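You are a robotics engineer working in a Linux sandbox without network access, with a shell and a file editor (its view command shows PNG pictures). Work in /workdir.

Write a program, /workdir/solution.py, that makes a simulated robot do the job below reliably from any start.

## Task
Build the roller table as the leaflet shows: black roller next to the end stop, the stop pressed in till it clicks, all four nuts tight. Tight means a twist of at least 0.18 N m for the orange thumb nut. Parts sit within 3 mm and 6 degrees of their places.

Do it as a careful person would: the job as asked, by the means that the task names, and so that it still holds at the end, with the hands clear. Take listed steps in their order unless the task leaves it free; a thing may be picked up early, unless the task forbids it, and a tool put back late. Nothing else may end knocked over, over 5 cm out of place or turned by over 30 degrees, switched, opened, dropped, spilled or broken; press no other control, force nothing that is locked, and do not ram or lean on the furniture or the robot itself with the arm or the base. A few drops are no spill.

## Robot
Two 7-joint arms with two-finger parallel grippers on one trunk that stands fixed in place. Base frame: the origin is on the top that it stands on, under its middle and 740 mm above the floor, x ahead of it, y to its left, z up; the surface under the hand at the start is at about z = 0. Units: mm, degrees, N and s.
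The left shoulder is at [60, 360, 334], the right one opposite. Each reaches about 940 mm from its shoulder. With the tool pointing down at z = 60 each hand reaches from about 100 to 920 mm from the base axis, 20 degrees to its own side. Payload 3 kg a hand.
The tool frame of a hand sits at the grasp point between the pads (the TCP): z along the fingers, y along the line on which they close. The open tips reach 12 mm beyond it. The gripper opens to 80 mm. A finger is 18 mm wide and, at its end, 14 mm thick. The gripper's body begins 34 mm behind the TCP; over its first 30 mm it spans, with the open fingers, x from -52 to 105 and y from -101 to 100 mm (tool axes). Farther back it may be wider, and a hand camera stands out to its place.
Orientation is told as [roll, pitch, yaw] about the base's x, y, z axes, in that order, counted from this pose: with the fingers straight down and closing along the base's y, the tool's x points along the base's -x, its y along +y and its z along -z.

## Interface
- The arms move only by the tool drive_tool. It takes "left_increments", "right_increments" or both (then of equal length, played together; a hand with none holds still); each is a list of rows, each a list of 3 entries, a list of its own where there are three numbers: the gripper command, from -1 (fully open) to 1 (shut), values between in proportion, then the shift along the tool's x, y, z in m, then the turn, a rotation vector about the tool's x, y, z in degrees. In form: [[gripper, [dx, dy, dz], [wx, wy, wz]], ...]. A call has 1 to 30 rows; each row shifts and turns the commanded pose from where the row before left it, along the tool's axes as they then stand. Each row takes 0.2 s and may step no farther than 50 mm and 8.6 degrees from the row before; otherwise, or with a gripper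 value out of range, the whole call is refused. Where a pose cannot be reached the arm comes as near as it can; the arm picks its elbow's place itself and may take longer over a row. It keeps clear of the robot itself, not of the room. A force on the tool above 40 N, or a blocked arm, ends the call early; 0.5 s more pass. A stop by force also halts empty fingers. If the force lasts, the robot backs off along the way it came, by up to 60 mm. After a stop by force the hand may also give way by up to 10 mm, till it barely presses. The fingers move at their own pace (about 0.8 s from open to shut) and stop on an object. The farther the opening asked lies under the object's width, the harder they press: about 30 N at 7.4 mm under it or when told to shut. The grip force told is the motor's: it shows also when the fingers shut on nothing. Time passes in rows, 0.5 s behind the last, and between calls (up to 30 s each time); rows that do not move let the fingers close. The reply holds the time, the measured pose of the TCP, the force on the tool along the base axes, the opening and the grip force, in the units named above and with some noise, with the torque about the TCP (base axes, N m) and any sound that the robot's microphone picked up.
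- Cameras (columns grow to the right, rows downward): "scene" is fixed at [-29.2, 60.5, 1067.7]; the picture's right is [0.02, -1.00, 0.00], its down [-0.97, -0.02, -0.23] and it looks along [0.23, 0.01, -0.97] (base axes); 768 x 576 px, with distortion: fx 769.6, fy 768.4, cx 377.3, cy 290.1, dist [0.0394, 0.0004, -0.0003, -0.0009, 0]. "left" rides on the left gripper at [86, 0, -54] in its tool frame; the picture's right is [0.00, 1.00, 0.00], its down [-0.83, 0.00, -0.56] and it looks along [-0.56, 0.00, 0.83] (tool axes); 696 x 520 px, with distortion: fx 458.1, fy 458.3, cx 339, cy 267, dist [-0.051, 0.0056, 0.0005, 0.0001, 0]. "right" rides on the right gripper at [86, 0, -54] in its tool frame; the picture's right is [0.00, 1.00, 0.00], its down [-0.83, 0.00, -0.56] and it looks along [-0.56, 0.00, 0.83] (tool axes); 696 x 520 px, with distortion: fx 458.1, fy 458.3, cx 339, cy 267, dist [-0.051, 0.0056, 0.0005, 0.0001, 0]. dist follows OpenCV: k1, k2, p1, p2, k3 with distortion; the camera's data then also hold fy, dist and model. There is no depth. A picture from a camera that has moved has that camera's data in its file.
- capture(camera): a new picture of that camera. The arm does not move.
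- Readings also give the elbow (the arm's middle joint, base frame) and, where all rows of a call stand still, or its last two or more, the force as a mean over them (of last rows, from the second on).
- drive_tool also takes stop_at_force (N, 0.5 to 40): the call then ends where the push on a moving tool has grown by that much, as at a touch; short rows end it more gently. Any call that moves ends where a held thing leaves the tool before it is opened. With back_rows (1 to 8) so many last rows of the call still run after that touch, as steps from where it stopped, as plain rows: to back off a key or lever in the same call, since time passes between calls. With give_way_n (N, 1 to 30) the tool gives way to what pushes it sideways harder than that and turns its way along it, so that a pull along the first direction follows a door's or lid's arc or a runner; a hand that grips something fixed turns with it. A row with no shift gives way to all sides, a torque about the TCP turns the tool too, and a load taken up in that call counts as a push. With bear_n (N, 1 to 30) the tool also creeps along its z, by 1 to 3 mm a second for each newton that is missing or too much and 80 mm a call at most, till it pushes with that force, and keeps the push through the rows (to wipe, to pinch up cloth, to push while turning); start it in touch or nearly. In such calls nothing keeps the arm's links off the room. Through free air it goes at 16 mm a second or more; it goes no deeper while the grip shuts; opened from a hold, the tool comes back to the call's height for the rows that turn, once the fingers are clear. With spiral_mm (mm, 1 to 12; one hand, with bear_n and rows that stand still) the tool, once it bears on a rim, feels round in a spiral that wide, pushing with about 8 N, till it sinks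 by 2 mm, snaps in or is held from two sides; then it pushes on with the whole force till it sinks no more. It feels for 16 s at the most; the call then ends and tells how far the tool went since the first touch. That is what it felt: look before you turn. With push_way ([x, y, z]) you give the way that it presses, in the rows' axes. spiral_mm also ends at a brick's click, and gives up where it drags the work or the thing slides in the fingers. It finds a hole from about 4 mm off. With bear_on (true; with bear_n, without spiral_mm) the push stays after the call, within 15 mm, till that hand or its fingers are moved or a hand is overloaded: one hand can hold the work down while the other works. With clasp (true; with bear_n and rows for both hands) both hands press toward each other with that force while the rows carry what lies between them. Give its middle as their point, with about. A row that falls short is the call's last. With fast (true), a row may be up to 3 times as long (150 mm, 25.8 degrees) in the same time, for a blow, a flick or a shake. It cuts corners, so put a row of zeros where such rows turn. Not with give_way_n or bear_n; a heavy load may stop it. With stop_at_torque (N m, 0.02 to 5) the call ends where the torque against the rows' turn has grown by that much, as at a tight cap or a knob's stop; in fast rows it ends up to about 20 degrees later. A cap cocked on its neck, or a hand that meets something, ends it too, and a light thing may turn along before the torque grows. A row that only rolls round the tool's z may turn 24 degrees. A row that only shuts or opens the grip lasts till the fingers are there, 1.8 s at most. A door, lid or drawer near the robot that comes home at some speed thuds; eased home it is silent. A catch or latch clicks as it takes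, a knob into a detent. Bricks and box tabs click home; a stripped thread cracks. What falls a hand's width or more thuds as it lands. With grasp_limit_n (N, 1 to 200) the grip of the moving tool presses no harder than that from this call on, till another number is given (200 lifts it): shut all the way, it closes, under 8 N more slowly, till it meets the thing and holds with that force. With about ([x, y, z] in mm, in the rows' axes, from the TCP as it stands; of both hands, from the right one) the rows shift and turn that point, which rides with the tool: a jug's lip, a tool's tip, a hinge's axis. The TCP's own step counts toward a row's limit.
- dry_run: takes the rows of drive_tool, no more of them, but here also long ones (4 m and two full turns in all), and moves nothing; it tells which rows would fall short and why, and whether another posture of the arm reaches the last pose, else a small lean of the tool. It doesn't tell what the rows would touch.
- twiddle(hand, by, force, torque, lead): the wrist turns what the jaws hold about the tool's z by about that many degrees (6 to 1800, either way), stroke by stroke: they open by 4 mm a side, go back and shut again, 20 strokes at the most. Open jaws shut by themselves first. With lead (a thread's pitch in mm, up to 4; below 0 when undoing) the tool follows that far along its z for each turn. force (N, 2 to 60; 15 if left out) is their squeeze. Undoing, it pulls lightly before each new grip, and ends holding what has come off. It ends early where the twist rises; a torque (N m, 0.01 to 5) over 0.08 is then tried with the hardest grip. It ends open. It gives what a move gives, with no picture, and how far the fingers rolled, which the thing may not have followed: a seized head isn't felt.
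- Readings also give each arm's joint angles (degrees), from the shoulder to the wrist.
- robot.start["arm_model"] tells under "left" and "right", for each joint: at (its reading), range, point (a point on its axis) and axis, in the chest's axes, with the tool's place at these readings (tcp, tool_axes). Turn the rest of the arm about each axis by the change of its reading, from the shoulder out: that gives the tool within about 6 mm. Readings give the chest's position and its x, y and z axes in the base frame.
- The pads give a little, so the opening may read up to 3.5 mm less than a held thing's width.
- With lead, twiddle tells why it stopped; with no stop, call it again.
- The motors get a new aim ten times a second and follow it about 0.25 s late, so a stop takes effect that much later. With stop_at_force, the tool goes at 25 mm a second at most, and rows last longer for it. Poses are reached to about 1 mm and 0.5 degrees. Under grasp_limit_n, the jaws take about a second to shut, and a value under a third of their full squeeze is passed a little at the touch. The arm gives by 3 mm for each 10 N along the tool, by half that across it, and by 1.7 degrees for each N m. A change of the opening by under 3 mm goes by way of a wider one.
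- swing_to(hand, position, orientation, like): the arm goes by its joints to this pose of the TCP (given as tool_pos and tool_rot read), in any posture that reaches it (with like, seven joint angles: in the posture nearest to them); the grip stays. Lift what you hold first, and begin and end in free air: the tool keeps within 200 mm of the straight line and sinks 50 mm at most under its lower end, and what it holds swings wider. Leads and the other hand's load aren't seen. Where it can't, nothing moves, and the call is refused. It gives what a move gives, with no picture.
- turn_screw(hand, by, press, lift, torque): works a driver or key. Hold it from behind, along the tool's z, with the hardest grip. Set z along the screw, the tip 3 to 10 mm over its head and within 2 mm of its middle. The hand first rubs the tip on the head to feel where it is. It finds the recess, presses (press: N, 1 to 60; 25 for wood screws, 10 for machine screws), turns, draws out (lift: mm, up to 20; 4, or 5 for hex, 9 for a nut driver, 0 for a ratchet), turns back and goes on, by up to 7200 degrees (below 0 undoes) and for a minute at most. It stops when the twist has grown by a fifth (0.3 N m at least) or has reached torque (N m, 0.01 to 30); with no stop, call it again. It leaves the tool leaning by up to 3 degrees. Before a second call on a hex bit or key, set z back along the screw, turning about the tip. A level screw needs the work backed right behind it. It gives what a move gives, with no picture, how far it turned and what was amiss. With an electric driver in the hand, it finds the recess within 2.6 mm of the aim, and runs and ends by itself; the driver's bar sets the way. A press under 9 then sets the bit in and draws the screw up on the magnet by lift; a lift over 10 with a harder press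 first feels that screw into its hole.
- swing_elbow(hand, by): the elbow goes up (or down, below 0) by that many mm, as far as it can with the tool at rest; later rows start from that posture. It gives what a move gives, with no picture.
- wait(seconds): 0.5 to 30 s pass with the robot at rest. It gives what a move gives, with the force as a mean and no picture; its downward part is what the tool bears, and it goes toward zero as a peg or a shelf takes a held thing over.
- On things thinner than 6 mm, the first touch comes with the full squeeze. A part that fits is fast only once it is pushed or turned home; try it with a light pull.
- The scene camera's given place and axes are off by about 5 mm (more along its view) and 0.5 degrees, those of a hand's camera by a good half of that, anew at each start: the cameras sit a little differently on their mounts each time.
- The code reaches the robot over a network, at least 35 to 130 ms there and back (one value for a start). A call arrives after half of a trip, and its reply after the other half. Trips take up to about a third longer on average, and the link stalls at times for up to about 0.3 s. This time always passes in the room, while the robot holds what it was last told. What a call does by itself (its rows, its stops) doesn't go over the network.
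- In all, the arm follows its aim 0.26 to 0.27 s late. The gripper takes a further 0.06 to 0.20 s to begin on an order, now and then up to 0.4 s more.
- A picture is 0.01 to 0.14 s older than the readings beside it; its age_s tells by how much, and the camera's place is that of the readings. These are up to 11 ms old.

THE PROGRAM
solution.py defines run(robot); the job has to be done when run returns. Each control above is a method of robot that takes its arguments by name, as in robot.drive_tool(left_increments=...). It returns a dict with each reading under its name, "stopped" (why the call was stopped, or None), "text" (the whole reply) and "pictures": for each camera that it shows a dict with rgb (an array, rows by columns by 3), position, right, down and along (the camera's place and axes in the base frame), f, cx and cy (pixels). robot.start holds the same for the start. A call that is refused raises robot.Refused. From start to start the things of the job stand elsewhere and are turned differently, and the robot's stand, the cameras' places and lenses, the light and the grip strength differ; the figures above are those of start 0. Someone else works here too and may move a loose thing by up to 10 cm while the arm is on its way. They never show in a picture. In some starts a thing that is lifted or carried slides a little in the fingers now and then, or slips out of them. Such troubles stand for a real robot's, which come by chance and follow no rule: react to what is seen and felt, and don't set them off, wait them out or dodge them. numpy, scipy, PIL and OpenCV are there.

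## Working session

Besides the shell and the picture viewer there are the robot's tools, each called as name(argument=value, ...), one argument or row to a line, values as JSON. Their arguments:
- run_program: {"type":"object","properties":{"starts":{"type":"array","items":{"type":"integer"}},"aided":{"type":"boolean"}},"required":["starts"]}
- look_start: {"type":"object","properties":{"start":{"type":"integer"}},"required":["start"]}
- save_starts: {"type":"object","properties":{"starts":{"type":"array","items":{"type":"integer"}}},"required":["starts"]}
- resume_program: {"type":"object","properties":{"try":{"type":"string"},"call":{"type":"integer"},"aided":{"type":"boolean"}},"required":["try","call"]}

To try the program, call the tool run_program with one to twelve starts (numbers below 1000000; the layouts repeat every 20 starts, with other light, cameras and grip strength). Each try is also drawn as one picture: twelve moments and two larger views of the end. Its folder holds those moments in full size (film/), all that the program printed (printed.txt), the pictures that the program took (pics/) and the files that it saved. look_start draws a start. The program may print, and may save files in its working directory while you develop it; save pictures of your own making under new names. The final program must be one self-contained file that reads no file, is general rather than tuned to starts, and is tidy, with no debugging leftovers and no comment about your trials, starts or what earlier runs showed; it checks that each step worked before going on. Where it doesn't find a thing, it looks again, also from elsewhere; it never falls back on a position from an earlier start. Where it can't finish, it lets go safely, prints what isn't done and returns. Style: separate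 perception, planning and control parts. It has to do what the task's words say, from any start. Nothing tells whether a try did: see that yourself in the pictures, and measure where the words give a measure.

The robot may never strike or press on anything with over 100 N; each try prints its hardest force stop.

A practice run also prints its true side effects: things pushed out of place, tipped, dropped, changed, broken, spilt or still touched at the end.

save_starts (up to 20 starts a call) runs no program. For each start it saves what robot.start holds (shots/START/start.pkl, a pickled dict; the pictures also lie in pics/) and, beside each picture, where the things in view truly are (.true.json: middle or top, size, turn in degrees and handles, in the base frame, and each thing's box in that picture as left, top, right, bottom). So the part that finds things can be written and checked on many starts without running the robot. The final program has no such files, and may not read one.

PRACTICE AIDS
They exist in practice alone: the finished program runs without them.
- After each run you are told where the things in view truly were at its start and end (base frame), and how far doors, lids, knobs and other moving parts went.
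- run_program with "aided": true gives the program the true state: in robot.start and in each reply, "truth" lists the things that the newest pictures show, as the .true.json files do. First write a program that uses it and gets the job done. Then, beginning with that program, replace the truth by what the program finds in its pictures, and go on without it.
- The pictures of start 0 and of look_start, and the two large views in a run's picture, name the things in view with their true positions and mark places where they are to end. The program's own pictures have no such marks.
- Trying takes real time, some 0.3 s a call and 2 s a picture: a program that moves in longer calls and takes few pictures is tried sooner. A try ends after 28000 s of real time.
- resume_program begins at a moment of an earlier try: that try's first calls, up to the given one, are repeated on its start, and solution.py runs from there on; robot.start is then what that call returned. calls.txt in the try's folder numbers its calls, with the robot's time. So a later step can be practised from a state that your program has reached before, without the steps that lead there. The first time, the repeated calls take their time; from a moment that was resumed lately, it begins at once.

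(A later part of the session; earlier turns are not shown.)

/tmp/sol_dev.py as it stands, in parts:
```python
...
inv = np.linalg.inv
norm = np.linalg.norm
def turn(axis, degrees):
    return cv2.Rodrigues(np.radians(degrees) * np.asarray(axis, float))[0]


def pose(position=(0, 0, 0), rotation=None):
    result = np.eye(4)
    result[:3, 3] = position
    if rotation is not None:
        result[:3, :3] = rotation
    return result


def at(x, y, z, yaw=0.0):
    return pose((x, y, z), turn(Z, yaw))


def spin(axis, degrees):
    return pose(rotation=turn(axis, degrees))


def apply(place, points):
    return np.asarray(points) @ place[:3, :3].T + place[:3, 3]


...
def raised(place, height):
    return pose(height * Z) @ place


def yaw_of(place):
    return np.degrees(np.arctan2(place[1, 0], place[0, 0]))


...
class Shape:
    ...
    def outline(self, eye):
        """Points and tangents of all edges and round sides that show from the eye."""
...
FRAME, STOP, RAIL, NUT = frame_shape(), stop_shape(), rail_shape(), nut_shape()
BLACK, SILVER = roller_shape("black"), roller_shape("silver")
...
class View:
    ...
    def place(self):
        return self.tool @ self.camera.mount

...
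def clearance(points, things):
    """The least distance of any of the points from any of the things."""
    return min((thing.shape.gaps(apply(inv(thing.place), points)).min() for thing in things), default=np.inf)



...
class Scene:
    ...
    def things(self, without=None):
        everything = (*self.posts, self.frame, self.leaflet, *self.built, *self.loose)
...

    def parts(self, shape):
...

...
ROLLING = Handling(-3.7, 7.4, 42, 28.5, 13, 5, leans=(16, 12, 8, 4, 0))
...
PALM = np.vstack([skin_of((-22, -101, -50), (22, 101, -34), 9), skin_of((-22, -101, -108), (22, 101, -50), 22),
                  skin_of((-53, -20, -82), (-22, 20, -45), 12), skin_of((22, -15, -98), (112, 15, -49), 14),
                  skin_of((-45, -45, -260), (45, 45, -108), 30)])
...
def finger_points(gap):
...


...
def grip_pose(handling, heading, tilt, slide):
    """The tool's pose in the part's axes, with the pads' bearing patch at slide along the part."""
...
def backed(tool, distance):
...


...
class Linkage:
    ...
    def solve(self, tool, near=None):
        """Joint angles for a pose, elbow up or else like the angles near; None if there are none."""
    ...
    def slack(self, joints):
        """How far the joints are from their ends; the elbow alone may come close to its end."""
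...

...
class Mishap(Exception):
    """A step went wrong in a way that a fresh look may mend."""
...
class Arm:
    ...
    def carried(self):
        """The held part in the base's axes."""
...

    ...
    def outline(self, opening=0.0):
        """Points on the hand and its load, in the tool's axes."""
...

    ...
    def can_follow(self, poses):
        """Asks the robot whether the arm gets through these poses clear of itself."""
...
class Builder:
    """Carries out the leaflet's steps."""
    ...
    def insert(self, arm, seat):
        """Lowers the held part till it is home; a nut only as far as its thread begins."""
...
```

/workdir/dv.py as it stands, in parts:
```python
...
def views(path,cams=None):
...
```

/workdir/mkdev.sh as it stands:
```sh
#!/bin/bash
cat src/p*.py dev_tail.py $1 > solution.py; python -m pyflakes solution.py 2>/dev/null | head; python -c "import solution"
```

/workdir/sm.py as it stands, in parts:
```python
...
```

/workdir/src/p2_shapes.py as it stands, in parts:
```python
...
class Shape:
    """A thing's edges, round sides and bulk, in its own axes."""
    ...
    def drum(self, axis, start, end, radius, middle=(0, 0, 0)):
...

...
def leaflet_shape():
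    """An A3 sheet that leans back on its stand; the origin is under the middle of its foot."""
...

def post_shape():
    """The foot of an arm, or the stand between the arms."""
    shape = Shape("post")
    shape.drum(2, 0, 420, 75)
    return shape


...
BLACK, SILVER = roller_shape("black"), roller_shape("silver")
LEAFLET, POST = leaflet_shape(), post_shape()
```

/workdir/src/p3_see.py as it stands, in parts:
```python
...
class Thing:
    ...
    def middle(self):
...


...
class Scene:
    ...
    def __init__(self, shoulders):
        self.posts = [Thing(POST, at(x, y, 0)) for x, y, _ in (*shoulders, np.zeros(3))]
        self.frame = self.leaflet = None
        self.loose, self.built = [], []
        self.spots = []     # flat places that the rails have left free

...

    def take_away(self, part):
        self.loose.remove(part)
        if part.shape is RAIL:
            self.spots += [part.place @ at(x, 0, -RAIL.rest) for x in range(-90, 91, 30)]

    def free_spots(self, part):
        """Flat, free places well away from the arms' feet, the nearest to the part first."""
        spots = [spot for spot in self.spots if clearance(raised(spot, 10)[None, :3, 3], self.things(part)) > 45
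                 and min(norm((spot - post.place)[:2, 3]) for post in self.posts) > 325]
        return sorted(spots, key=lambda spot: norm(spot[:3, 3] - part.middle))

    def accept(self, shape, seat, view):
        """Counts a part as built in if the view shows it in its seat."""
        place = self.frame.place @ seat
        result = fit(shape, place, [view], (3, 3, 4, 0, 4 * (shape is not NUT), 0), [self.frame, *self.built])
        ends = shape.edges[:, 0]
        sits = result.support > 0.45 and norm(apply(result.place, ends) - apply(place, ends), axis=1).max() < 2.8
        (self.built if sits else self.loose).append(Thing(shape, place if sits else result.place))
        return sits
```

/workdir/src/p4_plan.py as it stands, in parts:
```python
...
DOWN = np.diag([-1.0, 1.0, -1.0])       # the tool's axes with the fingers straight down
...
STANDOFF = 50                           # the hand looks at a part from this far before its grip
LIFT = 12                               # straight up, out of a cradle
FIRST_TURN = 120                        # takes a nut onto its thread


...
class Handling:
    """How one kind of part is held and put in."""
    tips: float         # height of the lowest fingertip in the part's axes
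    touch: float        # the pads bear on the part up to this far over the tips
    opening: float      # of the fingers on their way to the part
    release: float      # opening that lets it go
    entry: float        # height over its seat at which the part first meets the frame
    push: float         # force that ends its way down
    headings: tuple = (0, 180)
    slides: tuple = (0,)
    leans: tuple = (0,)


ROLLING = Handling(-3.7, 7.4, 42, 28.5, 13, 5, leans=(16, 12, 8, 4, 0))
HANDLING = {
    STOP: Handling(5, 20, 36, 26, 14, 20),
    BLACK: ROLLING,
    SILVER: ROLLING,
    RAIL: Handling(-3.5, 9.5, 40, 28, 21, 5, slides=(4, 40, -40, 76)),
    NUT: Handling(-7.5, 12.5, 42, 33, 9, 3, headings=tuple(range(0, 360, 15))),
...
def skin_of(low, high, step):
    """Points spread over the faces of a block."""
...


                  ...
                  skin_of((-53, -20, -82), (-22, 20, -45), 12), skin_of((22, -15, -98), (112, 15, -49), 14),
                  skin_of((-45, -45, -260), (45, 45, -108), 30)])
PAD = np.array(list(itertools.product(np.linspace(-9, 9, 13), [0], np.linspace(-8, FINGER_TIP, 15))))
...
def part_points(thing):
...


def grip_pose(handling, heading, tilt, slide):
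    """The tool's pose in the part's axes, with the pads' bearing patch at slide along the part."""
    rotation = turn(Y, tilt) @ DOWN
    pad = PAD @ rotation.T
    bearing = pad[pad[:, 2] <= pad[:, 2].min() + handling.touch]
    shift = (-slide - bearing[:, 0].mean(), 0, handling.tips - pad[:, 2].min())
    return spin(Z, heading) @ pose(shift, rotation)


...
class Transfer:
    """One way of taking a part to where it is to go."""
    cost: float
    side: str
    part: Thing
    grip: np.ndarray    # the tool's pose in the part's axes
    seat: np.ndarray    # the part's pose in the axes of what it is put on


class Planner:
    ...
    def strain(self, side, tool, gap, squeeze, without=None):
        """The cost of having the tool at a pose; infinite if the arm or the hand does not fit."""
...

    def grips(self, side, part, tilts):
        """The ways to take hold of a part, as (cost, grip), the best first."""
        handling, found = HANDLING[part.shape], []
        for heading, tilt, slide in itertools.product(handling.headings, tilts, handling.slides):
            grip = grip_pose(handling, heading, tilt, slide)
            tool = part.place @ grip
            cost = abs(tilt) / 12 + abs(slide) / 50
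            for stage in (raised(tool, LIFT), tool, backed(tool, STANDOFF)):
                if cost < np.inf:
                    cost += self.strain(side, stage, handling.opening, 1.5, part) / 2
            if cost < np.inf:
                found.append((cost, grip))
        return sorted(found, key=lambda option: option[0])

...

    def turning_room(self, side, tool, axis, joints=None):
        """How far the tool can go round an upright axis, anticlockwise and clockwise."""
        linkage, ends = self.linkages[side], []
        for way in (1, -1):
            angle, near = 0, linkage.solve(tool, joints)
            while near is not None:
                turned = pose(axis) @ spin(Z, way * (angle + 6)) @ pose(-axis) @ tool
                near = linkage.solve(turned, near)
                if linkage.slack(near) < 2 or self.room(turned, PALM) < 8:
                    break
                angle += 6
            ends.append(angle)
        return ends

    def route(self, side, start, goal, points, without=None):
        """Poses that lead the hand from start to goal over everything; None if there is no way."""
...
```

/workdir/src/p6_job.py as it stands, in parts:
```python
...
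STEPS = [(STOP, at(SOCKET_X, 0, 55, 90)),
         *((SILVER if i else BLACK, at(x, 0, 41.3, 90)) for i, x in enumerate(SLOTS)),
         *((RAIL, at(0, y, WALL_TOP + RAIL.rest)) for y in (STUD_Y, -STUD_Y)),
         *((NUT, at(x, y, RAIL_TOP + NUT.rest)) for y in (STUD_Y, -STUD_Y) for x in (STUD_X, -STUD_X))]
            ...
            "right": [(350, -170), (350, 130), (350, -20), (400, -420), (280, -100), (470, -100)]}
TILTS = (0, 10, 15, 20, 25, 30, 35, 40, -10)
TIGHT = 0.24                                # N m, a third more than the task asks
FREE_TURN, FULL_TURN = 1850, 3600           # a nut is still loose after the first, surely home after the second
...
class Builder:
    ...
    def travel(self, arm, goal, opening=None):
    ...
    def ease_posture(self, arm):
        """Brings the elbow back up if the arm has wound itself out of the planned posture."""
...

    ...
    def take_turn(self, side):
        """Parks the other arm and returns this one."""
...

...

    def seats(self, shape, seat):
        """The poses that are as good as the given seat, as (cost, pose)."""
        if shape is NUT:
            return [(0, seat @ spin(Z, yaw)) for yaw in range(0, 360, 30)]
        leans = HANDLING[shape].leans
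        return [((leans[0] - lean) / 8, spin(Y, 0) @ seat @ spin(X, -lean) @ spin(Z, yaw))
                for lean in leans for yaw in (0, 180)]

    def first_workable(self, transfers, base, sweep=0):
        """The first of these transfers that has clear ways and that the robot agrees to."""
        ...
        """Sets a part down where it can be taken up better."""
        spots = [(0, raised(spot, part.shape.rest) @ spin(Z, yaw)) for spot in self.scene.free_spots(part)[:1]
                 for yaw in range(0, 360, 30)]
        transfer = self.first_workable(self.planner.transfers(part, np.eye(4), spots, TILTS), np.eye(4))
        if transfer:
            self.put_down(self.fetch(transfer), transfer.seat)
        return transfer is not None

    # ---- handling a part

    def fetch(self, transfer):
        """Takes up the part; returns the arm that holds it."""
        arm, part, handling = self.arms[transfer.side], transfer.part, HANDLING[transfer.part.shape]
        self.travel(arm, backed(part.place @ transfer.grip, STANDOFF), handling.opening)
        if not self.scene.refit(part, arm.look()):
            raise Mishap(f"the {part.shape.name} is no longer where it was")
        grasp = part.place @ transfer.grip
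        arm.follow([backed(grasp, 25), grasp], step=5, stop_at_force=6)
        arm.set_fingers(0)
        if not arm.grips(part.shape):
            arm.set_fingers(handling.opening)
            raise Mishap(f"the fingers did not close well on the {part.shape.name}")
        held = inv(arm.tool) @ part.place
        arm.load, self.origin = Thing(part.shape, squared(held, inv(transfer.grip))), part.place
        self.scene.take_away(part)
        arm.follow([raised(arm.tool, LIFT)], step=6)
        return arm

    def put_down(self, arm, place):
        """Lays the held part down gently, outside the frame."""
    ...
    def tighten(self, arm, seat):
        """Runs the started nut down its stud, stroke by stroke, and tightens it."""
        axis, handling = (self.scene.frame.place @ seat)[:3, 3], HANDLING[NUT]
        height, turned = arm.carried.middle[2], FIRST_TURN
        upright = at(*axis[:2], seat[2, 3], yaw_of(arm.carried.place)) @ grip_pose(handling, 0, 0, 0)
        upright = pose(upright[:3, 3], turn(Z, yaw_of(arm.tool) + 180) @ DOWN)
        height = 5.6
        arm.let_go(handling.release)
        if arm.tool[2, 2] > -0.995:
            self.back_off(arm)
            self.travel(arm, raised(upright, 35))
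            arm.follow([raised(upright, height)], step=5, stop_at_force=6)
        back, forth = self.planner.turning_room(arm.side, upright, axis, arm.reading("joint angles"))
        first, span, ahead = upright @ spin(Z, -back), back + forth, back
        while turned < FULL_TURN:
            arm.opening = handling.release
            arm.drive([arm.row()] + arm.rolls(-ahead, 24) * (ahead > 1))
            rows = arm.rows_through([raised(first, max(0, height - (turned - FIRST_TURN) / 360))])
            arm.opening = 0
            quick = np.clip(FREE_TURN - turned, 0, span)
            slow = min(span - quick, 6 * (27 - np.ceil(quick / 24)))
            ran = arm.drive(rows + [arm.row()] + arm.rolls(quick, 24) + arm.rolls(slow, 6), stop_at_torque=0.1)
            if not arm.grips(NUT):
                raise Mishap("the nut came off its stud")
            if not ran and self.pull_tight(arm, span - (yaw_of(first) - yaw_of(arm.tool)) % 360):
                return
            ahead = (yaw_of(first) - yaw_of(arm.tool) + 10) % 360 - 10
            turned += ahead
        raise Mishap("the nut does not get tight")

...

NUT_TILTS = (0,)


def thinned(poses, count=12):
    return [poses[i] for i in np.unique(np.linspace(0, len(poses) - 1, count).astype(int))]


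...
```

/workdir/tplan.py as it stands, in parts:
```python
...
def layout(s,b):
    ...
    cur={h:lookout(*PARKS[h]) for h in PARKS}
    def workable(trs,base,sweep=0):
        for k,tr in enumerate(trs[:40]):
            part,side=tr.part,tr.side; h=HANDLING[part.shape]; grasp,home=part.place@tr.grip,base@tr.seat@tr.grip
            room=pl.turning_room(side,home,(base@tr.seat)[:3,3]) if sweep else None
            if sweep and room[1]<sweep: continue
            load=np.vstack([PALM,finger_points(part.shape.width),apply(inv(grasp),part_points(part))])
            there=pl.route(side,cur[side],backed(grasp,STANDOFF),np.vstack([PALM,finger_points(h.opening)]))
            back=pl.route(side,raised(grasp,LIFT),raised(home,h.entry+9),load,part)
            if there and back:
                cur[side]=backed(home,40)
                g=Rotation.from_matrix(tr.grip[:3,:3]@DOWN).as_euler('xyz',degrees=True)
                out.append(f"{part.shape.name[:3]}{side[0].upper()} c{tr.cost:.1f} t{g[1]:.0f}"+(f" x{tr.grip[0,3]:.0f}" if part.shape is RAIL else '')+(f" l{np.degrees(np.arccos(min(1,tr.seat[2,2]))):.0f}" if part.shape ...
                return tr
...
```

```bash
cd /workdir && cat > /tmp/d.py <<'E'
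import sys; sys.path.insert(0,'/workdir')
from tplan import *
for s in (2,15):
    class R: start=pickle.load(open(f'shots/{s}/start.pkl','rb'))
    b=Builder(R); lf=layout(s,b); sc=b.scene; pl=b.planner
    p=sc.parts(SILVER)[3]; L=pl.linkages['left']
    for tilt in (25,30,35,40):
        tool=p.place@grip_pose(ROLLING,0,tilt,0)
        for t in (raised(tool,12),tool,backed(tool,50)):
            q=L.solve(t); print(tilt,q if q is None else q.round(),round(clearance(apply(t,finger_points(42)),sc.things(p)),1),[(o.shape.name,round(clearance(apply(t,PALM),[o]))) for o in sc.things(p) if clearance(apply(t,PALM),[o])<15])
E
python /tmp/d.py 2>&1 | sed 's/np.float64//g' | cut -c1-700 | head -24
```

```text
25 [  1.   3.   0. 174.   1.  29.   0.] 17.4 []
25 [  1.   6.   0. 173.   1.  26.   0.] 16.2 [('frame', 3)]
25 [  1.  -5.   0. 171.   1.  38.   0.] 38.1 []
30 [  1.   5.   0. 170.   1.  35.   0.] 17.4 [('frame', 12)]
30 [  1.   8.   0. 170.   1.  32.   0.] 16.2 [('frame', 3)]
30 [  1.  -1.   0. 167.   1.  44.   0.] 36.4 []
35 [  1.   7.   0. 167.   1.  41.   0.] 17.4 [('frame', 10)]
35 [  1.  10.   0. 166.   1.  39.   0.] 16.2 [('frame', 2)]
35 [  1.   3.   0. 163.   1.  49.   0.] 34.5 []
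40 [  1.  10.   0. 163.   1.  47.   0.] 17.4 [('frame', 8)]
40 [  1.  13.   0. 163.   1.  44.   0.] 15.6 [('frame', -1), ('silver roller', 14), ('rail', 12)]
40 [  1.   7.   0. 159.   1.  54.   0.] 32.5 []
25 [  0.   4.   0. 171.  -5.  30.  -1.] 17.7 [('frame', 15)]
25 [  0.   7.   0. 171.  -5.  27.  -0.] 16.6 [('frame', 3)]
25 [  1.  -3.   0. 169.  -3.  39.  -2.] 38.3 []
30 [  1.   6.   0. 168.  -4.  36.  -1.] 17.7 [('frame', 12)]
30 [  1.   9.   0. 167.  -5.  34.  -1.] 16.6 [('frame', 0)]
30 [  2.   1.   0. 165.  -3.  44.  -2.] 36.6 []
35 [  1.   8.   0. 165.  -4.  42.  -1.] 17.7 [('frame', 9)]
35 [  1.  11.   0. 164.  -4.  40.  -1.] 16.6 [('frame', -3)]
35 [  2.   4.   0. 161.  -3.  50.  -1.] 34.8 []
40 [  2.  11.   0. 161.  -4.  48.  -1.] 17.7 [('frame', 6)]
40 [  1.  14.   0. 160.  -4.  46.  -1.] 15.8 [('frame', -6), ('silver roller', 14), ('rail', 12)]
40 [  2.   8.   0. 156.  -3.  55.  -1.] 32.7 []
```

```bash
cd /workdir && python - <<'E'
s=open('src/p4_plan.py').read()
a=s.index('    def grips(self, side, part, tilts):'); b=s.index('    def turning_room(')
s=s[:a]+'''    def cost_of(self, side, stages, gap, squeeze, part):
        """The worst strain among some poses."""
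        worst = 0.0
        for tool in stages:
            worst = max(worst, self.strain(side, tool, gap, squeeze, part))
            if worst == np.inf:
                break
        return worst

    def transfers(self, part, base, seat, building):
        """The ways to take a part to a seat on a base, the best first."""
        handling, found = HANDLING[part.shape], []
        threading = building and part.shape is NUT
        turns = range(0, FIRST_TURN + 1, 20) if threading else [0]
        sides = [side for side, linkage in self.linkages.items() if part.middle[1] * np.sign(linkage.shoulder[1]) > -120]
        for side, tilt, slide in itertools.product(sides, NUT_TILTS if threading else TILTS, handling.slides):
            grip, least = grip_pose(handling, tilt, slide), abs(tilt) / 12 + abs(slide) / handling.length
            if sum(transfer.cost < least for transfer in found) > 8:
                continue
            takes, puts = [], []
            for heading in handling.headings:
                tool = part.place @ spin(Z, heading) @ grip
                stages = raised(tool, LIFT), tool, backed(tool, STANDOFF)
                takes.append((self.cost_of(side, stages, handling.opening, 1.5, part), heading, yaw_of(tool)))
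            takes = sorted(take for take in takes if take[0] < np.inf)
            for heading, lean in itertools.product(handling.headings * bool(takes), handling.leans if building else [0]):
                place = seat @ spin(X, -lean) @ spin(Z, heading)
                stages = [raised(base @ place @ grip, handling.entry + 9)] + [base @ place @ spin(Z, -t) @ grip for t in turns]
                cost = self.cost_of(side, stages, part.shape.width - 1, 0.3, part) + (handling.leans[0] - lean) / 10
                puts += [(cost, place, yaw_of(stages[0]))] * bool(cost < np.inf)
            for put_cost, place, put_yaw in puts:
                cost, heading = min((least + put_cost + cost + abs((put_yaw - yaw + 180) % 360 - 180) / 120, heading)
                                    for cost, heading, yaw in takes)
                found.append(Transfer(cost, side, part, heading, grip, place))
        return sorted(found, key=lambda transfer: transfer.cost)

'''+s[b:]
s=s.replace('''def grip_pose(handling, heading, tilt, slide):''','''def grip_pose(handling, tilt, slide):''')
s=s.replace('''    return spin(Z, heading) @ pose(shift, rotation)''','''    return pose(shift, rotation)''')
s=s.replace('''    part: Thing
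    grip: np.ndarray    # the tool's pose in the part's axes
''','''    part: Thing
    heading: float      # the part is taken as if it were turned by this much
    grip: np.ndarray    # the tool's pose in the part's axes
''')
s=s.replace('''    headings: tuple = (0, 180)
''','''    length: float = 50  # a grip this far off its middle is as bad as a tilt of 12 degrees
    headings: tuple = (0, 180)
''')
s=s.replace('''ROLLING = Handling(-3.7, 7.4, 42, 28.5, 13, 5, leans=(16, 12, 8, 4, 0))''','''ROLLING = Handling(-3.7, 7.4, 42, 28.5, 13, 5, 12, slides=(0, -9, -17), leans=(16, 12, 8, 4, 0))''')
s=s.replace('''FIRST_TURN = 120                        # takes a nut onto its thread
''','''FIRST_TURN = 100                        # takes a nut onto its thread
TILTS = (0, 10, -10, 15, 20, 25, 30, 35, 40)
NUT_TILTS = (0,)
''')
open('src/p4_plan.py','w').write(s)

s=open('src/p6_job.py').read()
a=s.index('    def seats(self'); b=s.index('    # ---- handling a part')
s=s[:a]+'''    def first_workable(self, transfers, base):
        """The first of these transfers that has clear ways and that the robot agrees to."""
        for transfer in transfers[:12]:
            part, side = transfer.part, transfer.side
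            grasp, home = part.place @ spin(Z, transfer.heading) @ transfer.grip, base @ transfer.seat @ transfer.grip
            arm, handling = self.take_turn(side), HANDLING[part.shape]
            self.ease_posture(arm)
            load = np.vstack([PALM, finger_points(part.shape.width), apply(inv(grasp), part_points(part))])
            there = self.planner.route(side, arm.tool, backed(grasp, STANDOFF), arm.outline(handling.opening))
            back = self.planner.route(side, raised(grasp, LIFT), raised(home, handling.entry + 9), load, part)
            if there and back and arm.can_follow([*thinned(there), grasp, *thinned(back), home]):
                return transfer
        return None

    def choose(self, shape, seat):
        """A transfer of a loose part to its seat; first sets one down anew if none can go at once."""
        for _ in range(2):
            parts = sorted(self.scene.parts(shape), key=lambda part: -part.middle[:2].sum())
            frame = self.scene.frame.place
            for part in parts:
                transfer = self.first_workable(self.planner.transfers(part, frame, seat, True), frame)
                if transfer:
                    return transfer
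            if not any(self.relay(part, seat) for part in parts):
                break
        raise Mishap(f"no {shape.name} can be reached")

    def relay(self, part, seat):
        """Sets a part down where it can be taken up better; tells whether there was such a place."""
        for spot in self.planner.relay_spots(part, seat):
            transfer = self.first_workable(self.planner.transfers(part, np.eye(4), spot, False), np.eye(4))
            if transfer:
                self.put_down(self.fetch(transfer), transfer.seat)
                return True
        return False

'''+s[b:]
s=s.replace('''        self.travel(arm, backed(part.place @ transfer.grip, STANDOFF), handling.opening)
''','''        part.place = part.place @ spin(Z, transfer.heading)
        self.travel(arm, backed(part.place @ transfer.grip, STANDOFF), handling.opening)
''')
s=s.replace('''TILTS = (0, 10, 15, 20, 25, 30, 35, 40, -10)
''','').replace('''NUT_TILTS = (0,)


''','')
s=s.replace('''        upright = at(*axis[:2], seat[2, 3], yaw_of(arm.carried.place)) @ grip_pose(handling, 0, 0, 0)
        upright = pose(upright[:3, 3], turn(Z, yaw_of(arm.tool) + 180) @ DOWN)
        height = 5.6
''','''        upright = at(*axis, yaw_of(arm.tool) + 180) @ grip_pose(handling, 0, 0)
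        height = 5.6
''').replace('''        height, turned = arm.carried.middle[2], FIRST_TURN
''','''        turned = FIRST_TURN
''')
open('src/p6_job.py','w').write(s)

s=open('src/p4_plan.py').read()
s=s.replace('''    def turning_room(''','''    def relay_spots(self, part, seat):
        """The free places from which a part could go to its seat, the best first."""
        rated = []
        for spot in self.scene.free_spots(part)[:4]:
            onward = self.transfers(Thing(part.shape, spot), self.scene.frame.place, seat, True)
            rated += [(transfer.cost + norm(spot[:3, 3] - part.middle) / 200, spot) for transfer in onward[:1]]
        return [spot for _, spot in sorted(rated, key=lambda entry: entry[0])]

    def turning_room(''')
open('src/p4_plan.py','w').write(s)

s=open('src/p3_see.py').read()
a=s.index('    def take_away('); b=s.index('    def accept(')
s=s[:a]+'''    def take_away(self, part):
        """Notes that a part was picked up, and what could lie in its place."""
        self.loose.remove(part)
        if part.shape is RAIL:
            self.spots += [Thing(NUT, part.place @ at(x, 0, NUT.rest - RAIL.rest)) for x in (-80, -40, 0, 40, 80)]
        elif part.shape in (BLACK, SILVER):
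            self.spots.append(Thing(SILVER, part.place))

    def free_spots(self, part):
        """Free places in which a part would lie still, the nearest first."""
        spots = [spot.place for spot in self.spots
                 if spot.shape is part.shape and clearance(spot.middle[None], self.things()) > 40]
        return sorted(spots, key=lambda spot: norm(spot[:3, 3] - part.middle))

'''+s[b:]
s=s.replace("self.spots = []     # flat places that the rails have left free","self.spots = []     # places that picked-up parts have left free")
open('src/p3_see.py','w').write(s)

s=open('tplan.py').read()
a=s.index('    def workable(')
s=s[:a]+'''    def workable(trs,base):
        for k,tr in enumerate(trs[:12]):
            part,side=tr.part,tr.side; h=HANDLING[part.shape]; grasp,home=part.place@spin(Z,tr.heading)@tr.grip,base@tr.seat@tr.grip
            room=pl.turning_room(side,home,(base@tr.seat)[:3,3]) if part.shape is NUT and tr.seat[2,3]>50 else None
            load=np.vstack([PALM,finger_points(part.shape.width),apply(inv(grasp),part_points(part))])
            there=pl.route(side,cur[side],backed(grasp,STANDOFF),np.vstack([PALM,finger_points(h.opening)]))
            back=pl.route(side,raised(grasp,LIFT),raised(home,h.entry+9),load,part)
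            if there and back:
                cur[side]=backed(home,40)
                g=Rotation.from_matrix(tr.grip[:3,:3]@DOWN).as_euler('xyz',degrees=True); sl=tr.grip[0,3]-grip_pose(h,g[1],0)[0,3]
                out.append(f"{part.shape.name[:3]}{side[0].upper()} {tr.cost:.1f} t{g[1]:.0f}"+(f" x{sl:.0f}" if abs(sl)>1 else '')+(f" l{np.degrees(np.arccos(min(1,tr.seat[2,2]))):.0f}" if part.shape.width==25 else '')+(f" {sum(room)}" if room else '')+(f" #{k}" if k else ''))
                return tr
    for shape,seat in STEPS:
        tr=None
        for rnd in range(2):
            parts=sorted(sc.parts(shape),key=lambda p:-p.middle[:2].sum())
            for part in parts:
                tr=workable(pl.transfers(part,sc.frame.place,seat,True),sc.frame.place)
                if tr: break
            if tr: break
            r=None
            for part in parts:
                for spot in pl.relay_spots(part,seat):
                    r=workable(pl.transfers(part,np.eye(4),spot,False),np.eye(4))
                    if r: part.place=r.seat; out[-1]='~'+out[-1]; break
                if r: break
        if not tr: out.append('FAIL '+shape.name); sc.built.append(Thing(shape,sc.frame.place@seat)); continue
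        sc.take_away(tr.part); sc.built.append(Thing(shape,sc.frame.place@seat))
    print(s,round(time.time()-t0),'|'.join(out),flush=True)
'''
open('tplan.py','w').write(s)
E
(timeout 570 python tplan.py 2 3 4 5 6 7 8 9 10 > /tmp/a.txt 2>&1 &) ; sleep 3; timeout 550 python tplan.py 11 12 13 14 15 16 17 18 19 > /tmp/b.txt 2>&1; sleep 20; cat /tmp/a.txt /tmp/b.txt | sed 's/nutR 0.[0-9] t0//g'
```

```text
2 31 endR 2.6 t30|blaR 3.6 t-10 l12|silL 2.7 t15 l8|silL 6.5 t20 l0|silL 8.8 t30 l4|silL 10.0 t30 x17 l0|silR 3.5 t0 x17 l16|raiL 3.4 t20 x-4|raiR 0.9 t0 x40|~nutR 2.1 t25| 306|~nutR 2.5 t30| 300|~nutR 2.9 t35| 300|~nutR 5.3 t35| 300
3 33 endR 2.5 t30|blaR 3.6 t-10 l12|silL 2.8 t15 l8|silL 6.4 t20 l0|silL 8.6 t30 l4|silL 9.6 t25 x17 l4|silR 3.2 t0 x17 l16|raiL 3.3 t20 x-4|raiR 0.8 t0 x40|~nutR 2.1 t25| 300|~nutR 2.5 t30| 306|~nutR 2.9 t35| 300|~nutR 5.3 t35| 294
4 47 endR 2.1 t25|blaR 2.8 t-10 l12|silL 2.1 t15 l8|silL 5.2 t20 l0|silL 8.2 t30 l4|silL 8.6 t30 l12|FAIL silver roller|raiL 1.7 t15 x-4|raiR 0.3 t0 x-4|~nutR 2.0 t20| 300|~nutR 2.9 t35| 300|~nutR 2.5 t30| 306|~nutR 4.9 t35| 306
5 36 endR 2.1 t25|blaR 3.0 t-10 l12|silL 2.1 t15 l8|silL 4.8 t15 l0|silL 6.7 t20 l0|silL 9.5 t25 x17 l8|silR 2.3 t0 x17 l16|raiL 1.5 t15 x-4|raiR 0.1 t0 x-4|~nutR 1.7 t20| 300|~nutR 2.3 t25| 300|~nutR 2.9 t35| 300|~nutR 4.1 t35| 300
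6 34 endR 2.5 t30|blaR 3.6 t10 l12|silL 2.1 t15 l8|silL 4.5 t15 l0|silL 6.0 t20 l0|silL 5.6 t25 l16|silR 0.4 t0 l16|raiL 5.8 t10 x40|raiR 0.9 t10 x-4|~nutR 2.1 t25| 300|~nutR 2.5 t30|nutR 2.3 t0 96|~nutR 2.9 t35| 306|~nutR 5.3 t35| 306
7 44 endR 2.6 t30|blaR 3.7 t-10 l12|silL 3.2 t20 l8|silL 7.9 t25 l0|silL 9.3 t30 x17 l0|silL 9.2 t30 l12|FAIL silver roller|raiL 2.2 t25 x-4|raiR 0.9 t0 x40|~nutR 2.1 t25| 300|~nutR 2.5 t30| 300|~nutR 2.9 t35| 306|~nutR 5.3 t35| 300
8 30 endR 2.6 t30|blaR 3.7 t10 l12|silL 3.0 t15 l8|silL 6.6 t20 l0|silL 8.6 t30 l4|silL 9.0 t30 x17 l0|silR 2.7 t15 x17 l16|raiL 2.1 t20 x-4|raiR 0.9 t0 x40|~nutR 2.1 t25| 306|~nutR 2.5 t30| 300|~nutR 2.9 t35| 300|~nutR 5.4 t35| 306
9 33 endR 2.6 t30|blaR 3.7 t-10 l12|silL 1.7 t10 l8|silL 3.4 t15 l0|silL 5.5 t20 l0|silL 6.7 t25 l16|silR 0.5 t0 l16|raiL 1.4 t15 x-4|raiR 3.0 t15 x-76|~nutR 2.7 t25| 300|~nutR 3.2 t30| 300|~nutR 3.4 t35| 300|~nutR 6.1 t35| 300
11 32 endR 2.6 t30|blaR 3.7 t10 l12|silL 2.2 t15 l8|silL 5.4 t15 l0|silL 7.1 t20 l0|silL 6.7 t25 l16|silR 1.3 t15 l16|raiL 1.6 t15 x-4|raiR 0.9 t0 x40|~nutR 2.1 t25| 300|~nutR 2.6 t30| 300|~nutR 2.9 t35| 306|~nutR 5.5 t35| 306
12 35 endR 2.5 t30|blaR 3.6 t-10 l12|silL 3.5 t20 l8|silL 6.9 t20 l0|silL 8.0 t30 l4|silL 7.1 t25 l16|silR 0.5 t0 l16|raiL 2.2 t25 x-4|raiR 0.8 t0 x40|~nutR 2.1 t25| 300|~nutR 2.5 t30| 300|~nutR 2.9 t35| 300|~nutR 5.3 t35| 306
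13 33 endR 2.5 t30|blaR 3.6 t-10 l12|silL 2.7 t15 l8|silL 6.3 t20 l0|silL 8.4 t30 l4|silL 7.9 t25 l16|silR 0.4 t0 l16|raiL 1.8 t20 x-4|raiR 0.8 t0 x40|~nutR 2.1 t25| 306|~nutR 2.5 t30| 300|~nutR 2.9 t35| 300|~nutR 5.3 t35| 306
14 31 endR 2.5 t30|blaR 3.6 t10 l12|silL 2.7 t15 l8|silL 6.4 t20 l0|silL 8.8 t30 l4|silL 9.3 t30 l12|silR 0.4 t0 l16|raiL 1.9 t20 x-4|raiR 0.8 t0 x40|~nutR 2.1 t25| 300|~nutR 2.5 t30| 300|~nutR 2.9 t35| 300|~nutR 5.3 t35| 306
15 31 endR 2.5 t30|blaR 3.6 t10 l12|silL 1.8 t10 l8|silL 4.5 t15 l0|silL 6.9 t20 l0|silL 11.3 t25 x17 l8|silR 4.1 t15 x17 l16|raiL 1.6 t15 x-4|raiR 0.8 t0 x40|~nutR 2.1 t25| 300|~nutR 2.5 t30| 306|~nutR 2.9 t35| 300|~nutR 5.3 t35| 300
16 32 endR 2.6 t30|blaR 3.6 t-10 l12|silL 3.1 t20 l8|silL 6.9 t20 l0|silL 8.9 t30 x17 l0|silL 8.6 t30 l12|silR 1.3 t15 l16|raiL 2.2 t15 x40|raiR 0.9 t0 x40|~nutR 2.1 t25| 300|~nutR 2.6 t30| 300|~nutR 2.9 t35| 300|~nutR 5.5 t35| 306
17 30 endR 2.6 t30|blaR 3.7 t-10 l12|silL 2.1 t15 l8|silL 5.3 t15 l0|silL 7.6 t25 l0|silL 7.2 t25 l16|silR 6.1 t15 x17 l16|raiL 1.5 t15 x-4|raiR 0.9 t0 x40|~nutR 2.1 t25| 300|~nutR 2.9 t35| 300|~nutR 5.3 t35| 306|~nutR 5.3 t35| 300
18 32 endR 2.3 t25|blaR 3.3 t10 l12|silL 2.1 t15 l8|silL 4.6 t15 l0|silL 6.4 t20 l0|silL 9.4 t20 l16|silR 2.7 t15 x17 l16|raiL 1.4 t15 x-4|raiR 0.7 t0 x-4|~nutR 2.1 t25| 306|~nutR 2.9 t35| 300|~nutR 2.5 t30| 306|~nutR 5.1 t35| 306
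19 31 endR 2.6 t30|blaR 3.6 t10 l12|silL 2.1 t15 l8|silL 4.6 t15 l0|silL 6.7 t20 l0|silL 11.5 t20 x17 l4|silR 0.5 t0 l16|raiL 2.0 t-10 x-4|raiR 0.9 t0 x40|~nutR 2.1 t25| 306|~nutR 2.5 t30| 300|~nutR 2.9 t35| 300|~nutR 5.3 t35| 300
```

```bash
cd /workdir && ls runs/005_start0/pics | grep png | tr '\n' ' '; python - <<'E'
from dv import *
V,c=views('runs/005_start0/shots.pkl')
print([(i,v.tag) for i,v in enumerate(V)])
V4,c=views('runs/004_start0/shots.pkl')
print([(i,v.tag) for i,v in enumerate(V4)])
E
```

```text
000_left.png 000_right.png 000_scene.png 016_left.png 025_left.png 033_left.png 036_left.png 039_left.png 048_left.png 057_left.png 059_left.png 062_left.png 073_left.png 079_left.png 081_left.png 103_left.png 124_left.png 142_left.png 149_left.png 157_left.png 163_left.png 165_left.png 168_left.png 175_left.png 183_left.png 185_left.png 193_left.png [(0, 'in'), (1, 'held'), (2, 'over'), (3, 'touch'), (4, 'out'), (5, 'held'), (6, 'over'), (7, 'touch'), (8, 'out'), (9, 'held'), (10, 'over'), (11, 'touch'), (12, 'touch'), (13, 'touch'), (14, 'touch'), (15, 'end'), (16, 'held'), (17, 'over'), (18, 'touch'), (19, 'out'), (20, 'held'), (21, 'over'), (22, 'touch'), (23, 'tw')]
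[(0, 'pre'), (1, 'at'), (2, 'held'), (3, 'lift'), (4, 'over'), (5, 'touch'), (6, 'in'), (7, 'out'), (8, 'at'), (9, 'held'), (10, 'over'), (11, 'touch'), (12, 'out'), (13, 'at'), (14, 'held'), (15, 'over'), (16, 'touch'), (17, 'out'), (18, 'at'), (19, 'held'), (20, 'over'), (21, 'touch'), (22, 'out'), (23, 'end')]
```

```bash
cd /workdir && python - <<'E'
from dv import *
V,c=views('runs/005_start0/shots.pkl'); V4,c=views('runs/004_start0/shots.pkl')
ims=[V[15].rgb,V[16].rgb,V4[3].rgb,V[20].rgb]
im=np.vstack([np.hstack(ims[:2]),np.hstack(ims[2:])]); cv2.imwrite('/tmp/m.png',im[...,::-1])
E
```

```text
(no output)
```

View /tmp/m.png

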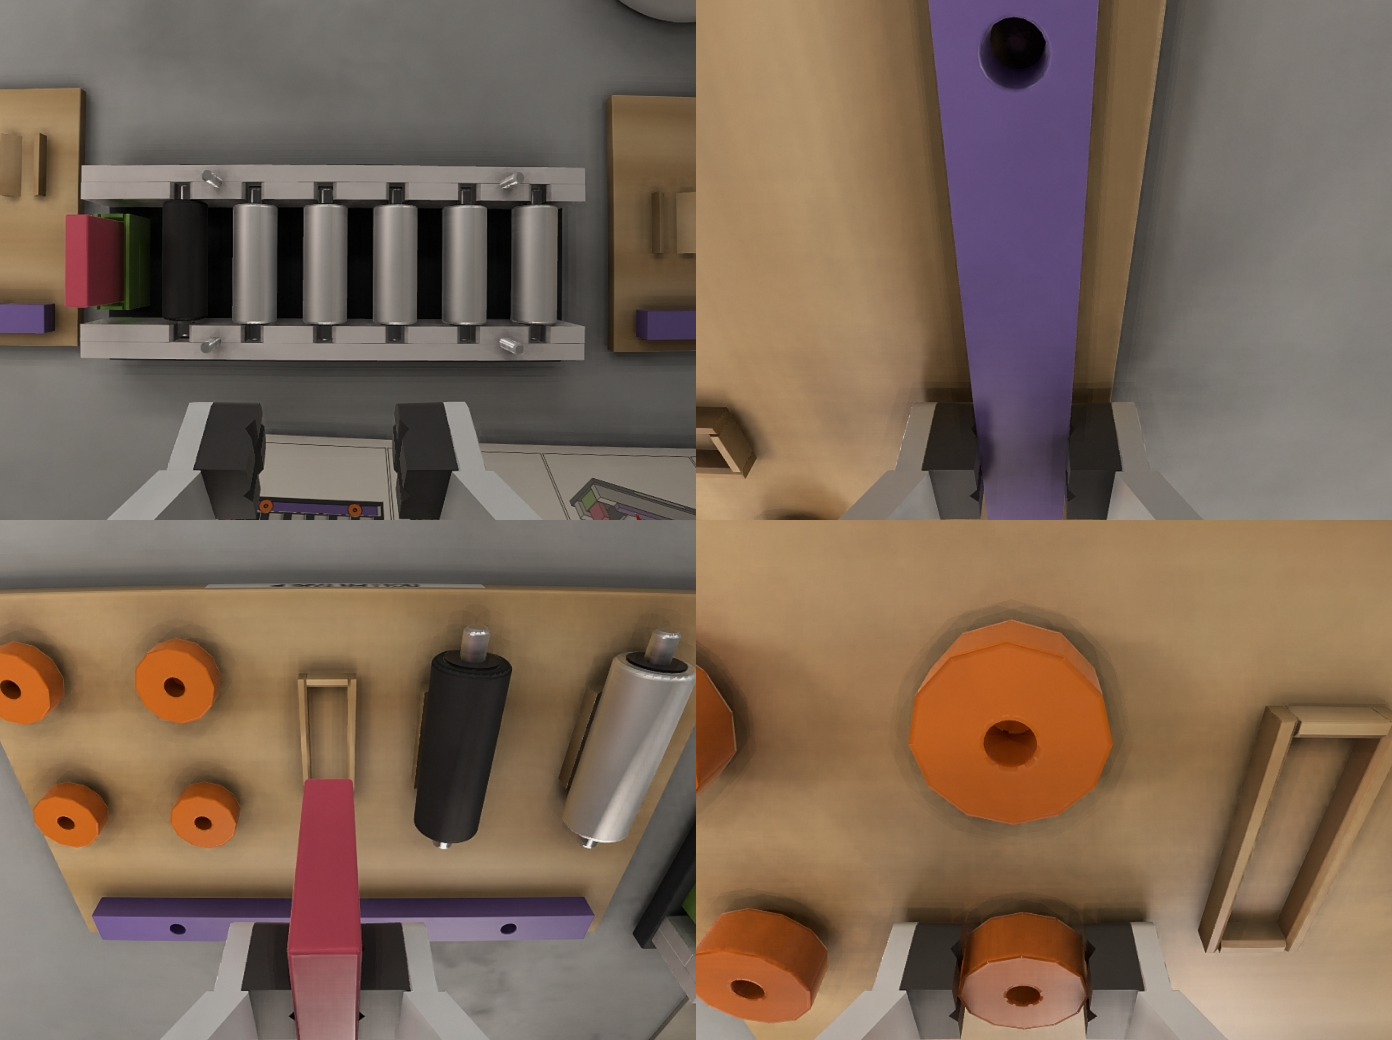

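```bash
cd /workdir && python - <<'E'
s=open('src/p2_shapes.py').read()
s=s.replace('''def post_shape():
    """The foot of an arm, or the stand between the arms."""
    shape = Shape("post")
    shape.drum(2, 0, 420, 75)
    return shape
''','''def post_shape(radius):
    """The foot of an arm, or the stand between the arms."""
    shape = Shape("post")
    shape.drum(2, 0, 420, radius)
    shape.drum(2, 0, 40, 80)
    return shape
''').replace("LEAFLET, POST = leaflet_shape(), post_shape()","LEAFLET, FOOT, STAND = leaflet_shape(), post_shape(75), post_shape(35)")
open('src/p2_shapes.py','w').write(s)
s=open('src/p3_see.py').read()
s=s.replace("[Thing(POST, at(x, y, 0)) for x, y, _ in (*shoulders, np.zeros(3))]","[Thing(STAND, np.eye(4)), *(Thing(FOOT, at(x, y, 0)) for x, y, _ in shoulders)]")
open('src/p3_see.py','w').write(s)
E
(timeout 570 python tplan.py 4 0 > /tmp/a.txt 2>&1 &) ; sleep 3; timeout 550 python tplan.py 7 10 > /tmp/b.txt 2>&1; sleep 10; cat /tmp/a.txt /tmp/b.txt | sed 's/nutR 0.[0-9] t0//g'; cat > /tmp/d.py <<'E'
import sys; sys.path.insert(0,'/workdir')
from tplan import *
for s in range(20):
    class R: start=pickle.load(open(f'shots/{s}/start.pkl','rb'))
    b=Builder(R); lf=layout(s,b); sc=b.scene; pl=b.planner
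    p=min(sc.parts(SILVER),key=lambda p:p.middle[1]); print(s,p.middle[:2],apply(sc.frame.place,(142,0,0))[:2].round(),end=' | ')
E
python /tmp/d.py
```

```text
4 48 endR 2.1 t25|blaR 2.8 t-10 l12|silL 2.1 t15 l8|silL 5.2 t20 l0|silL 8.2 t30 l4|silL 8.6 t30 l12|FAIL silver roller|raiL 1.7 t15 x-4|raiR 0.3 t0 x-4|~nutR 2.0 t20| 300|~nutR 2.9 t35| 300|~nutR 2.5 t30| 306|~nutR 4.9 t35| 306
7 32 endR 2.6 t30|blaR 3.7 t-10 l12|silL 3.2 t20 l8|silL 7.9 t25 l0|silL 9.3 t30 x17 l0|silL 9.2 t30 l12|silL 7.8 t25 x17 l16|raiL 2.2 t25 x-4|raiR 0.9 t0 x40|~nutR 2.1 t25| 300|~nutR 2.5 t30| 300|~nutR 2.9 t35| 306|~nutR 5.3 t35| 300
10 32 endR 2.5 t30|blaR 3.6 t10 l12|silL 2.1 t15 l8|silL 5.9 t20 l0|silL 8.7 t30 l4|silL 8.9 t30 l12|silR 5.6 t25 x17 l16|raiL 2.2 t25 x-4|raiR 0.8 t0 x40|~nutR 2.1 t25| 300|~nutR 2.5 t30| 300|~nutR 2.9 t35| 300|~nutR 5.3 t35| 300
0 [232. -79.] [297.  -2.] | 1 [230. -76.] [281.   8.] | 2 [230. -76.] [267.   7.] | 3 [230. -76.] [267.  15.] | 4 [246. -76.] [258.  -5.] | 5 [238. -76.] [274.   8.] | 6 [230. -76.] [301.  15.] | 7 [230. -76.] [247.   9.] | 8 [230. -76.] [265.   8.] | 9 [230. -76.] [297.   7.] | 10 [230. -76.] [251.  12.] | 11 [230. -76.] [284.   4.] | 12 [230. -76.] [291.  -1.] | 13 [230. -76.] [303.  12.] | 14 [230. -76.] [287.   5.] | 15 [230. -76.] [260.   2.] | 16 [230. -76.] [281.  -1.] | 17 [230. -76.] [253.   6.] | 18 [237. -76.] [273.  13.] | 19 [230. -76.] [311.  12.] | 
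```

```bash
cd /workdir && cat > /tmp/d.py <<'E'
import sys; sys.path.insert(0,'/workdir')
from tplan import *
for s in (4,):
    class R: start=pickle.load(open(f'shots/{s}/start.pkl','rb'))
    b=Builder(R); lf=layout(s,b); sc=b.scene; pl=b.planner
    p=min(sc.parts(SILVER),key=lambda p:p.middle[1])
    for shape,seat in STEPS[:2]: sc.built.append(Thing(shape,sc.frame.place@seat)); sc.take_away(sc.parts(shape)[0])
    for side in ('left','right'):
      L=pl.linkages[side]
      for hd in (0,180):
        for tilt in (0,15,25,30,35,40):
            tool=p.place@spin(Z,hd)@grip_pose(ROLLING,tilt,-17)
            print(side,hd,tilt,[(round(L.slack(L.solve(t)),0),round(clearance(apply(t,finger_points(42)),sc.things(p))),[(o.shape.name,round(clearance(apply(t,PALM),[o]))) for o in sc.things(p) if clearance(apply(t,PALM),[o])<10]) for t in (raised(tool,12),tool,backed(tool,50))])
E
python /tmp/d.py 2>&1 | sed 's/np.float64//g' | cut -c1-300 | head -24
```

```text
left 0 0 [((35.0), 18, [('end stop', -3)]), ((35.0), 15, [('end stop', -3)]), ((33.0), 27, [])]
left 0 15 [((41.0), 18, [('end stop', -2)]), ((41.0), 15, [('frame', 8), ('end stop', -2), ('black roller', 10)]), ((41.0), 26, [])]
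left 0 25 [((46.0), 16, [('end stop', -2)]), ((46.0), 12, [('frame', 3), ('end stop', -2), ('black roller', 7)]), ((47.0), 24, [])]
left 0 30 [((48.0), 14, [('end stop', -2)]), ((49.0), 11, [('frame', 0), ('end stop', -2), ('black roller', 7)]), ((50.0), 23, [])]
left 0 35 [((51.0), 12, [('frame', 9), ('end stop', -1)]), ((51.0), 10, [('frame', -3), ('end stop', -2), ('black roller', 7)]), ((53.0), 22, [])]
left 0 40 [((54.0), 11, [('frame', 6), ('end stop', -2)]), ((54.0), 9, [('frame', -6), ('end stop', -2), ('black roller', 6)]), ((57.0), 21, [])]
left 180 0 [((32.0), 16, [('end stop', -3)]), ((32.0), 10, [('end stop', -3)]), ((31.0), 27, [])]
left 180 15 [((33.0), 15, [('end stop', 1)]), ((34.0), 10, [('frame', 9), ('end stop', -3)]), ((30.0), 26, [])]
left 180 25 [((35.0), 14, [('end stop', 4)]), ((36.0), 10, [('frame', 7), ('end stop', -1)]), ((31.0), 25, [])]
left 180 30 [((35.0), 13, [('end stop', 5)]), ((36.0), 10, [('frame', 5), ('end stop', 3)]), ((32.0), 24, [('post', 8)])]
left 180 35 [((36.0), 12, [('end stop', 8)]), ((37.0), 10, [('frame', 5), ('end stop', 6)]), ((32.0), 23, [('post', -8)])]
left 180 40 [((36.0), 11, [('post', 1)]), ((37.0), 10, [('post', 1), ('frame', 5)]), ((33.0), 23, [('post', -12)])]
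right 0 0 [((11.0), 18, [('end stop', -3)]), ((12.0), 15, [('end stop', -3)]), ((9.0), 27, [])]
right 0 15 [((18.0), 18, [('end stop', -2)]), ((19.0), 15, [('frame', 8), ('end stop', -2), ('black roller', 10)]), ((18.0), 26, [])]
right 0 25 [((23.0), 16, [('end stop', -2)]), ((23.0), 12, [('frame', 3), ('end stop', -2), ('black roller', 7)]), ((24.0), 24, [])]
right 0 30 [((25.0), 14, [('end stop', -2)]), ((26.0), 11, [('frame', 0), ('end stop', -2), ('black roller', 7)]), ((27.0), 23, [])]
right 0 35 [((28.0), 12, [('frame', 9), ('end stop', -1)]), ((29.0), 10, [('frame', -3), ('end stop', -2), ('black roller', 7)]), ((30.0), 22, [])]
right 0 40 [((31.0), 11, [('frame', 6), ('end stop', -2)]), ((31.0), 9, [('frame', -6), ('end stop', -2), ('black roller', 6)]), ((34.0), 21, [])]
right 180 0 [((8.0), 16, [('end stop', -3)]), ((9.0), 10, [('end stop', -3)]), ((6.0), 27, [])]
right 180 15 [((15.0), 15, [('end stop', 1)]), ((17.0), 10, [('frame', 9), ('end stop', -3)]), ((9.0), 26, [])]
right 180 25 [((15.0), 14, [('end stop', 4)]), ((17.0), 10, [('frame', 7), ('end stop', -1)]), ((10.0), 25, [])]
right 180 30 [((15.0), 13, [('end stop', 5)]), ((16.0), 10, [('frame', 5), ('end stop', 3)]), ((10.0), 24, [('post', 8)])]
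right 180 35 [((15.0), 12, [('end stop', 8)]), ((16.0), 10, [('frame', 5), ('end stop', 6)]), ((10.0), 23, [('post', -8)])]
right 180 40 [((15.0), 11, [('post', 1)]), ((16.0), 10, [('post', 1), ('frame', 5)]), ((11.0), 23, [('post', -12)])]
```

```bash
cd /workdir && python - <<'E'
s=open('src/p4_plan.py').read()
s=s.replace('''                  skin_of((-45, -45, -260), (45, 45, -108), 30)])''','''                  [turn(Z, angle) @ (47, 0, z) for angle in range(0, 360, 30) for z in range(-260, -107, 25)]])''')
s=s.replace("slides=(0, -9, -17)","slides=(0, -10, -17, -22)")
open('src/p4_plan.py','w').write(s)
s=open('src/p2_shapes.py').read()
s=s.replace("post_shape(35)","post_shape(28)")
open('src/p2_shapes.py','w').write(s)
E
(timeout 570 python tplan.py 4 0 > /tmp/a.txt 2>&1 &) ; sleep 3; timeout 550 python tplan.py 7 15 > /tmp/b.txt 2>&1; sleep 10; cat /tmp/a.txt /tmp/b.txt | sed 's/nutR 0.[0-9] t0//g'; ./mkdev.sh
```

```text
4 39 endR 2.1 t25|blaR 2.8 t-10 l12|silL 2.1 t15 l8|silL 5.2 t20 l0|silL 7.9 t25 x22 l0|silL 8.6 t30 l12|silL 7.8 t30 x22 l16|raiL 1.7 t15 x-4|raiR 0.3 t0 x-4|~nutR 2.0 t20| 300|~nutR 2.9 t35| 300|~nutR 2.5 t30| 306|~nutR 4.8 t35| 306
0 38 endR 2.5 t30|blaR 3.6 t-10 l12|silL 2.3 t15 l8|silL 5.9 t20 l0|silL 7.5 t25 x22 l0|silL 7.3 t25 l16|silR 0.5 t0 l16|raiL 1.7 t20 x-4|raiR 0.8 t0 x40|~nutR 2.1 t25| 306|~nutR 2.5 t30| 300|~nutR 2.9 t35| 300|~nutR 5.4 t35| 300
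7 37 endR 2.6 t30|blaR 3.7 t-10 l12|silL 3.2 t20 l8|silL 7.6 t25 x22 l0|silL 8.5 t30 x22 l0|silL 9.2 t30 l12|silL 5.7 t25 x22 l16|raiL 2.2 t25 x-4|raiR 0.9 t0 x40|~nutR 2.1 t25| 300|~nutR 2.5 t30| 300|~nutR 2.9 t35| 306|~nutR 5.3 t35| 300
15 39 endR 2.5 t30|blaR 3.6 t10 l12|silL 1.8 t10 l8|silL 4.5 t15 l0|silL 6.9 t20 l0|silL 9.8 t20 x22 l0|silR 3.7 t15 x17 l8|raiL 1.6 t15 x-4|raiR 0.8 t0 x40|~nutR 2.1 t25| 300|~nutR 2.5 t30| 306|~nutR 2.9 t35| 300|~nutR 5.3 t35| 300
```

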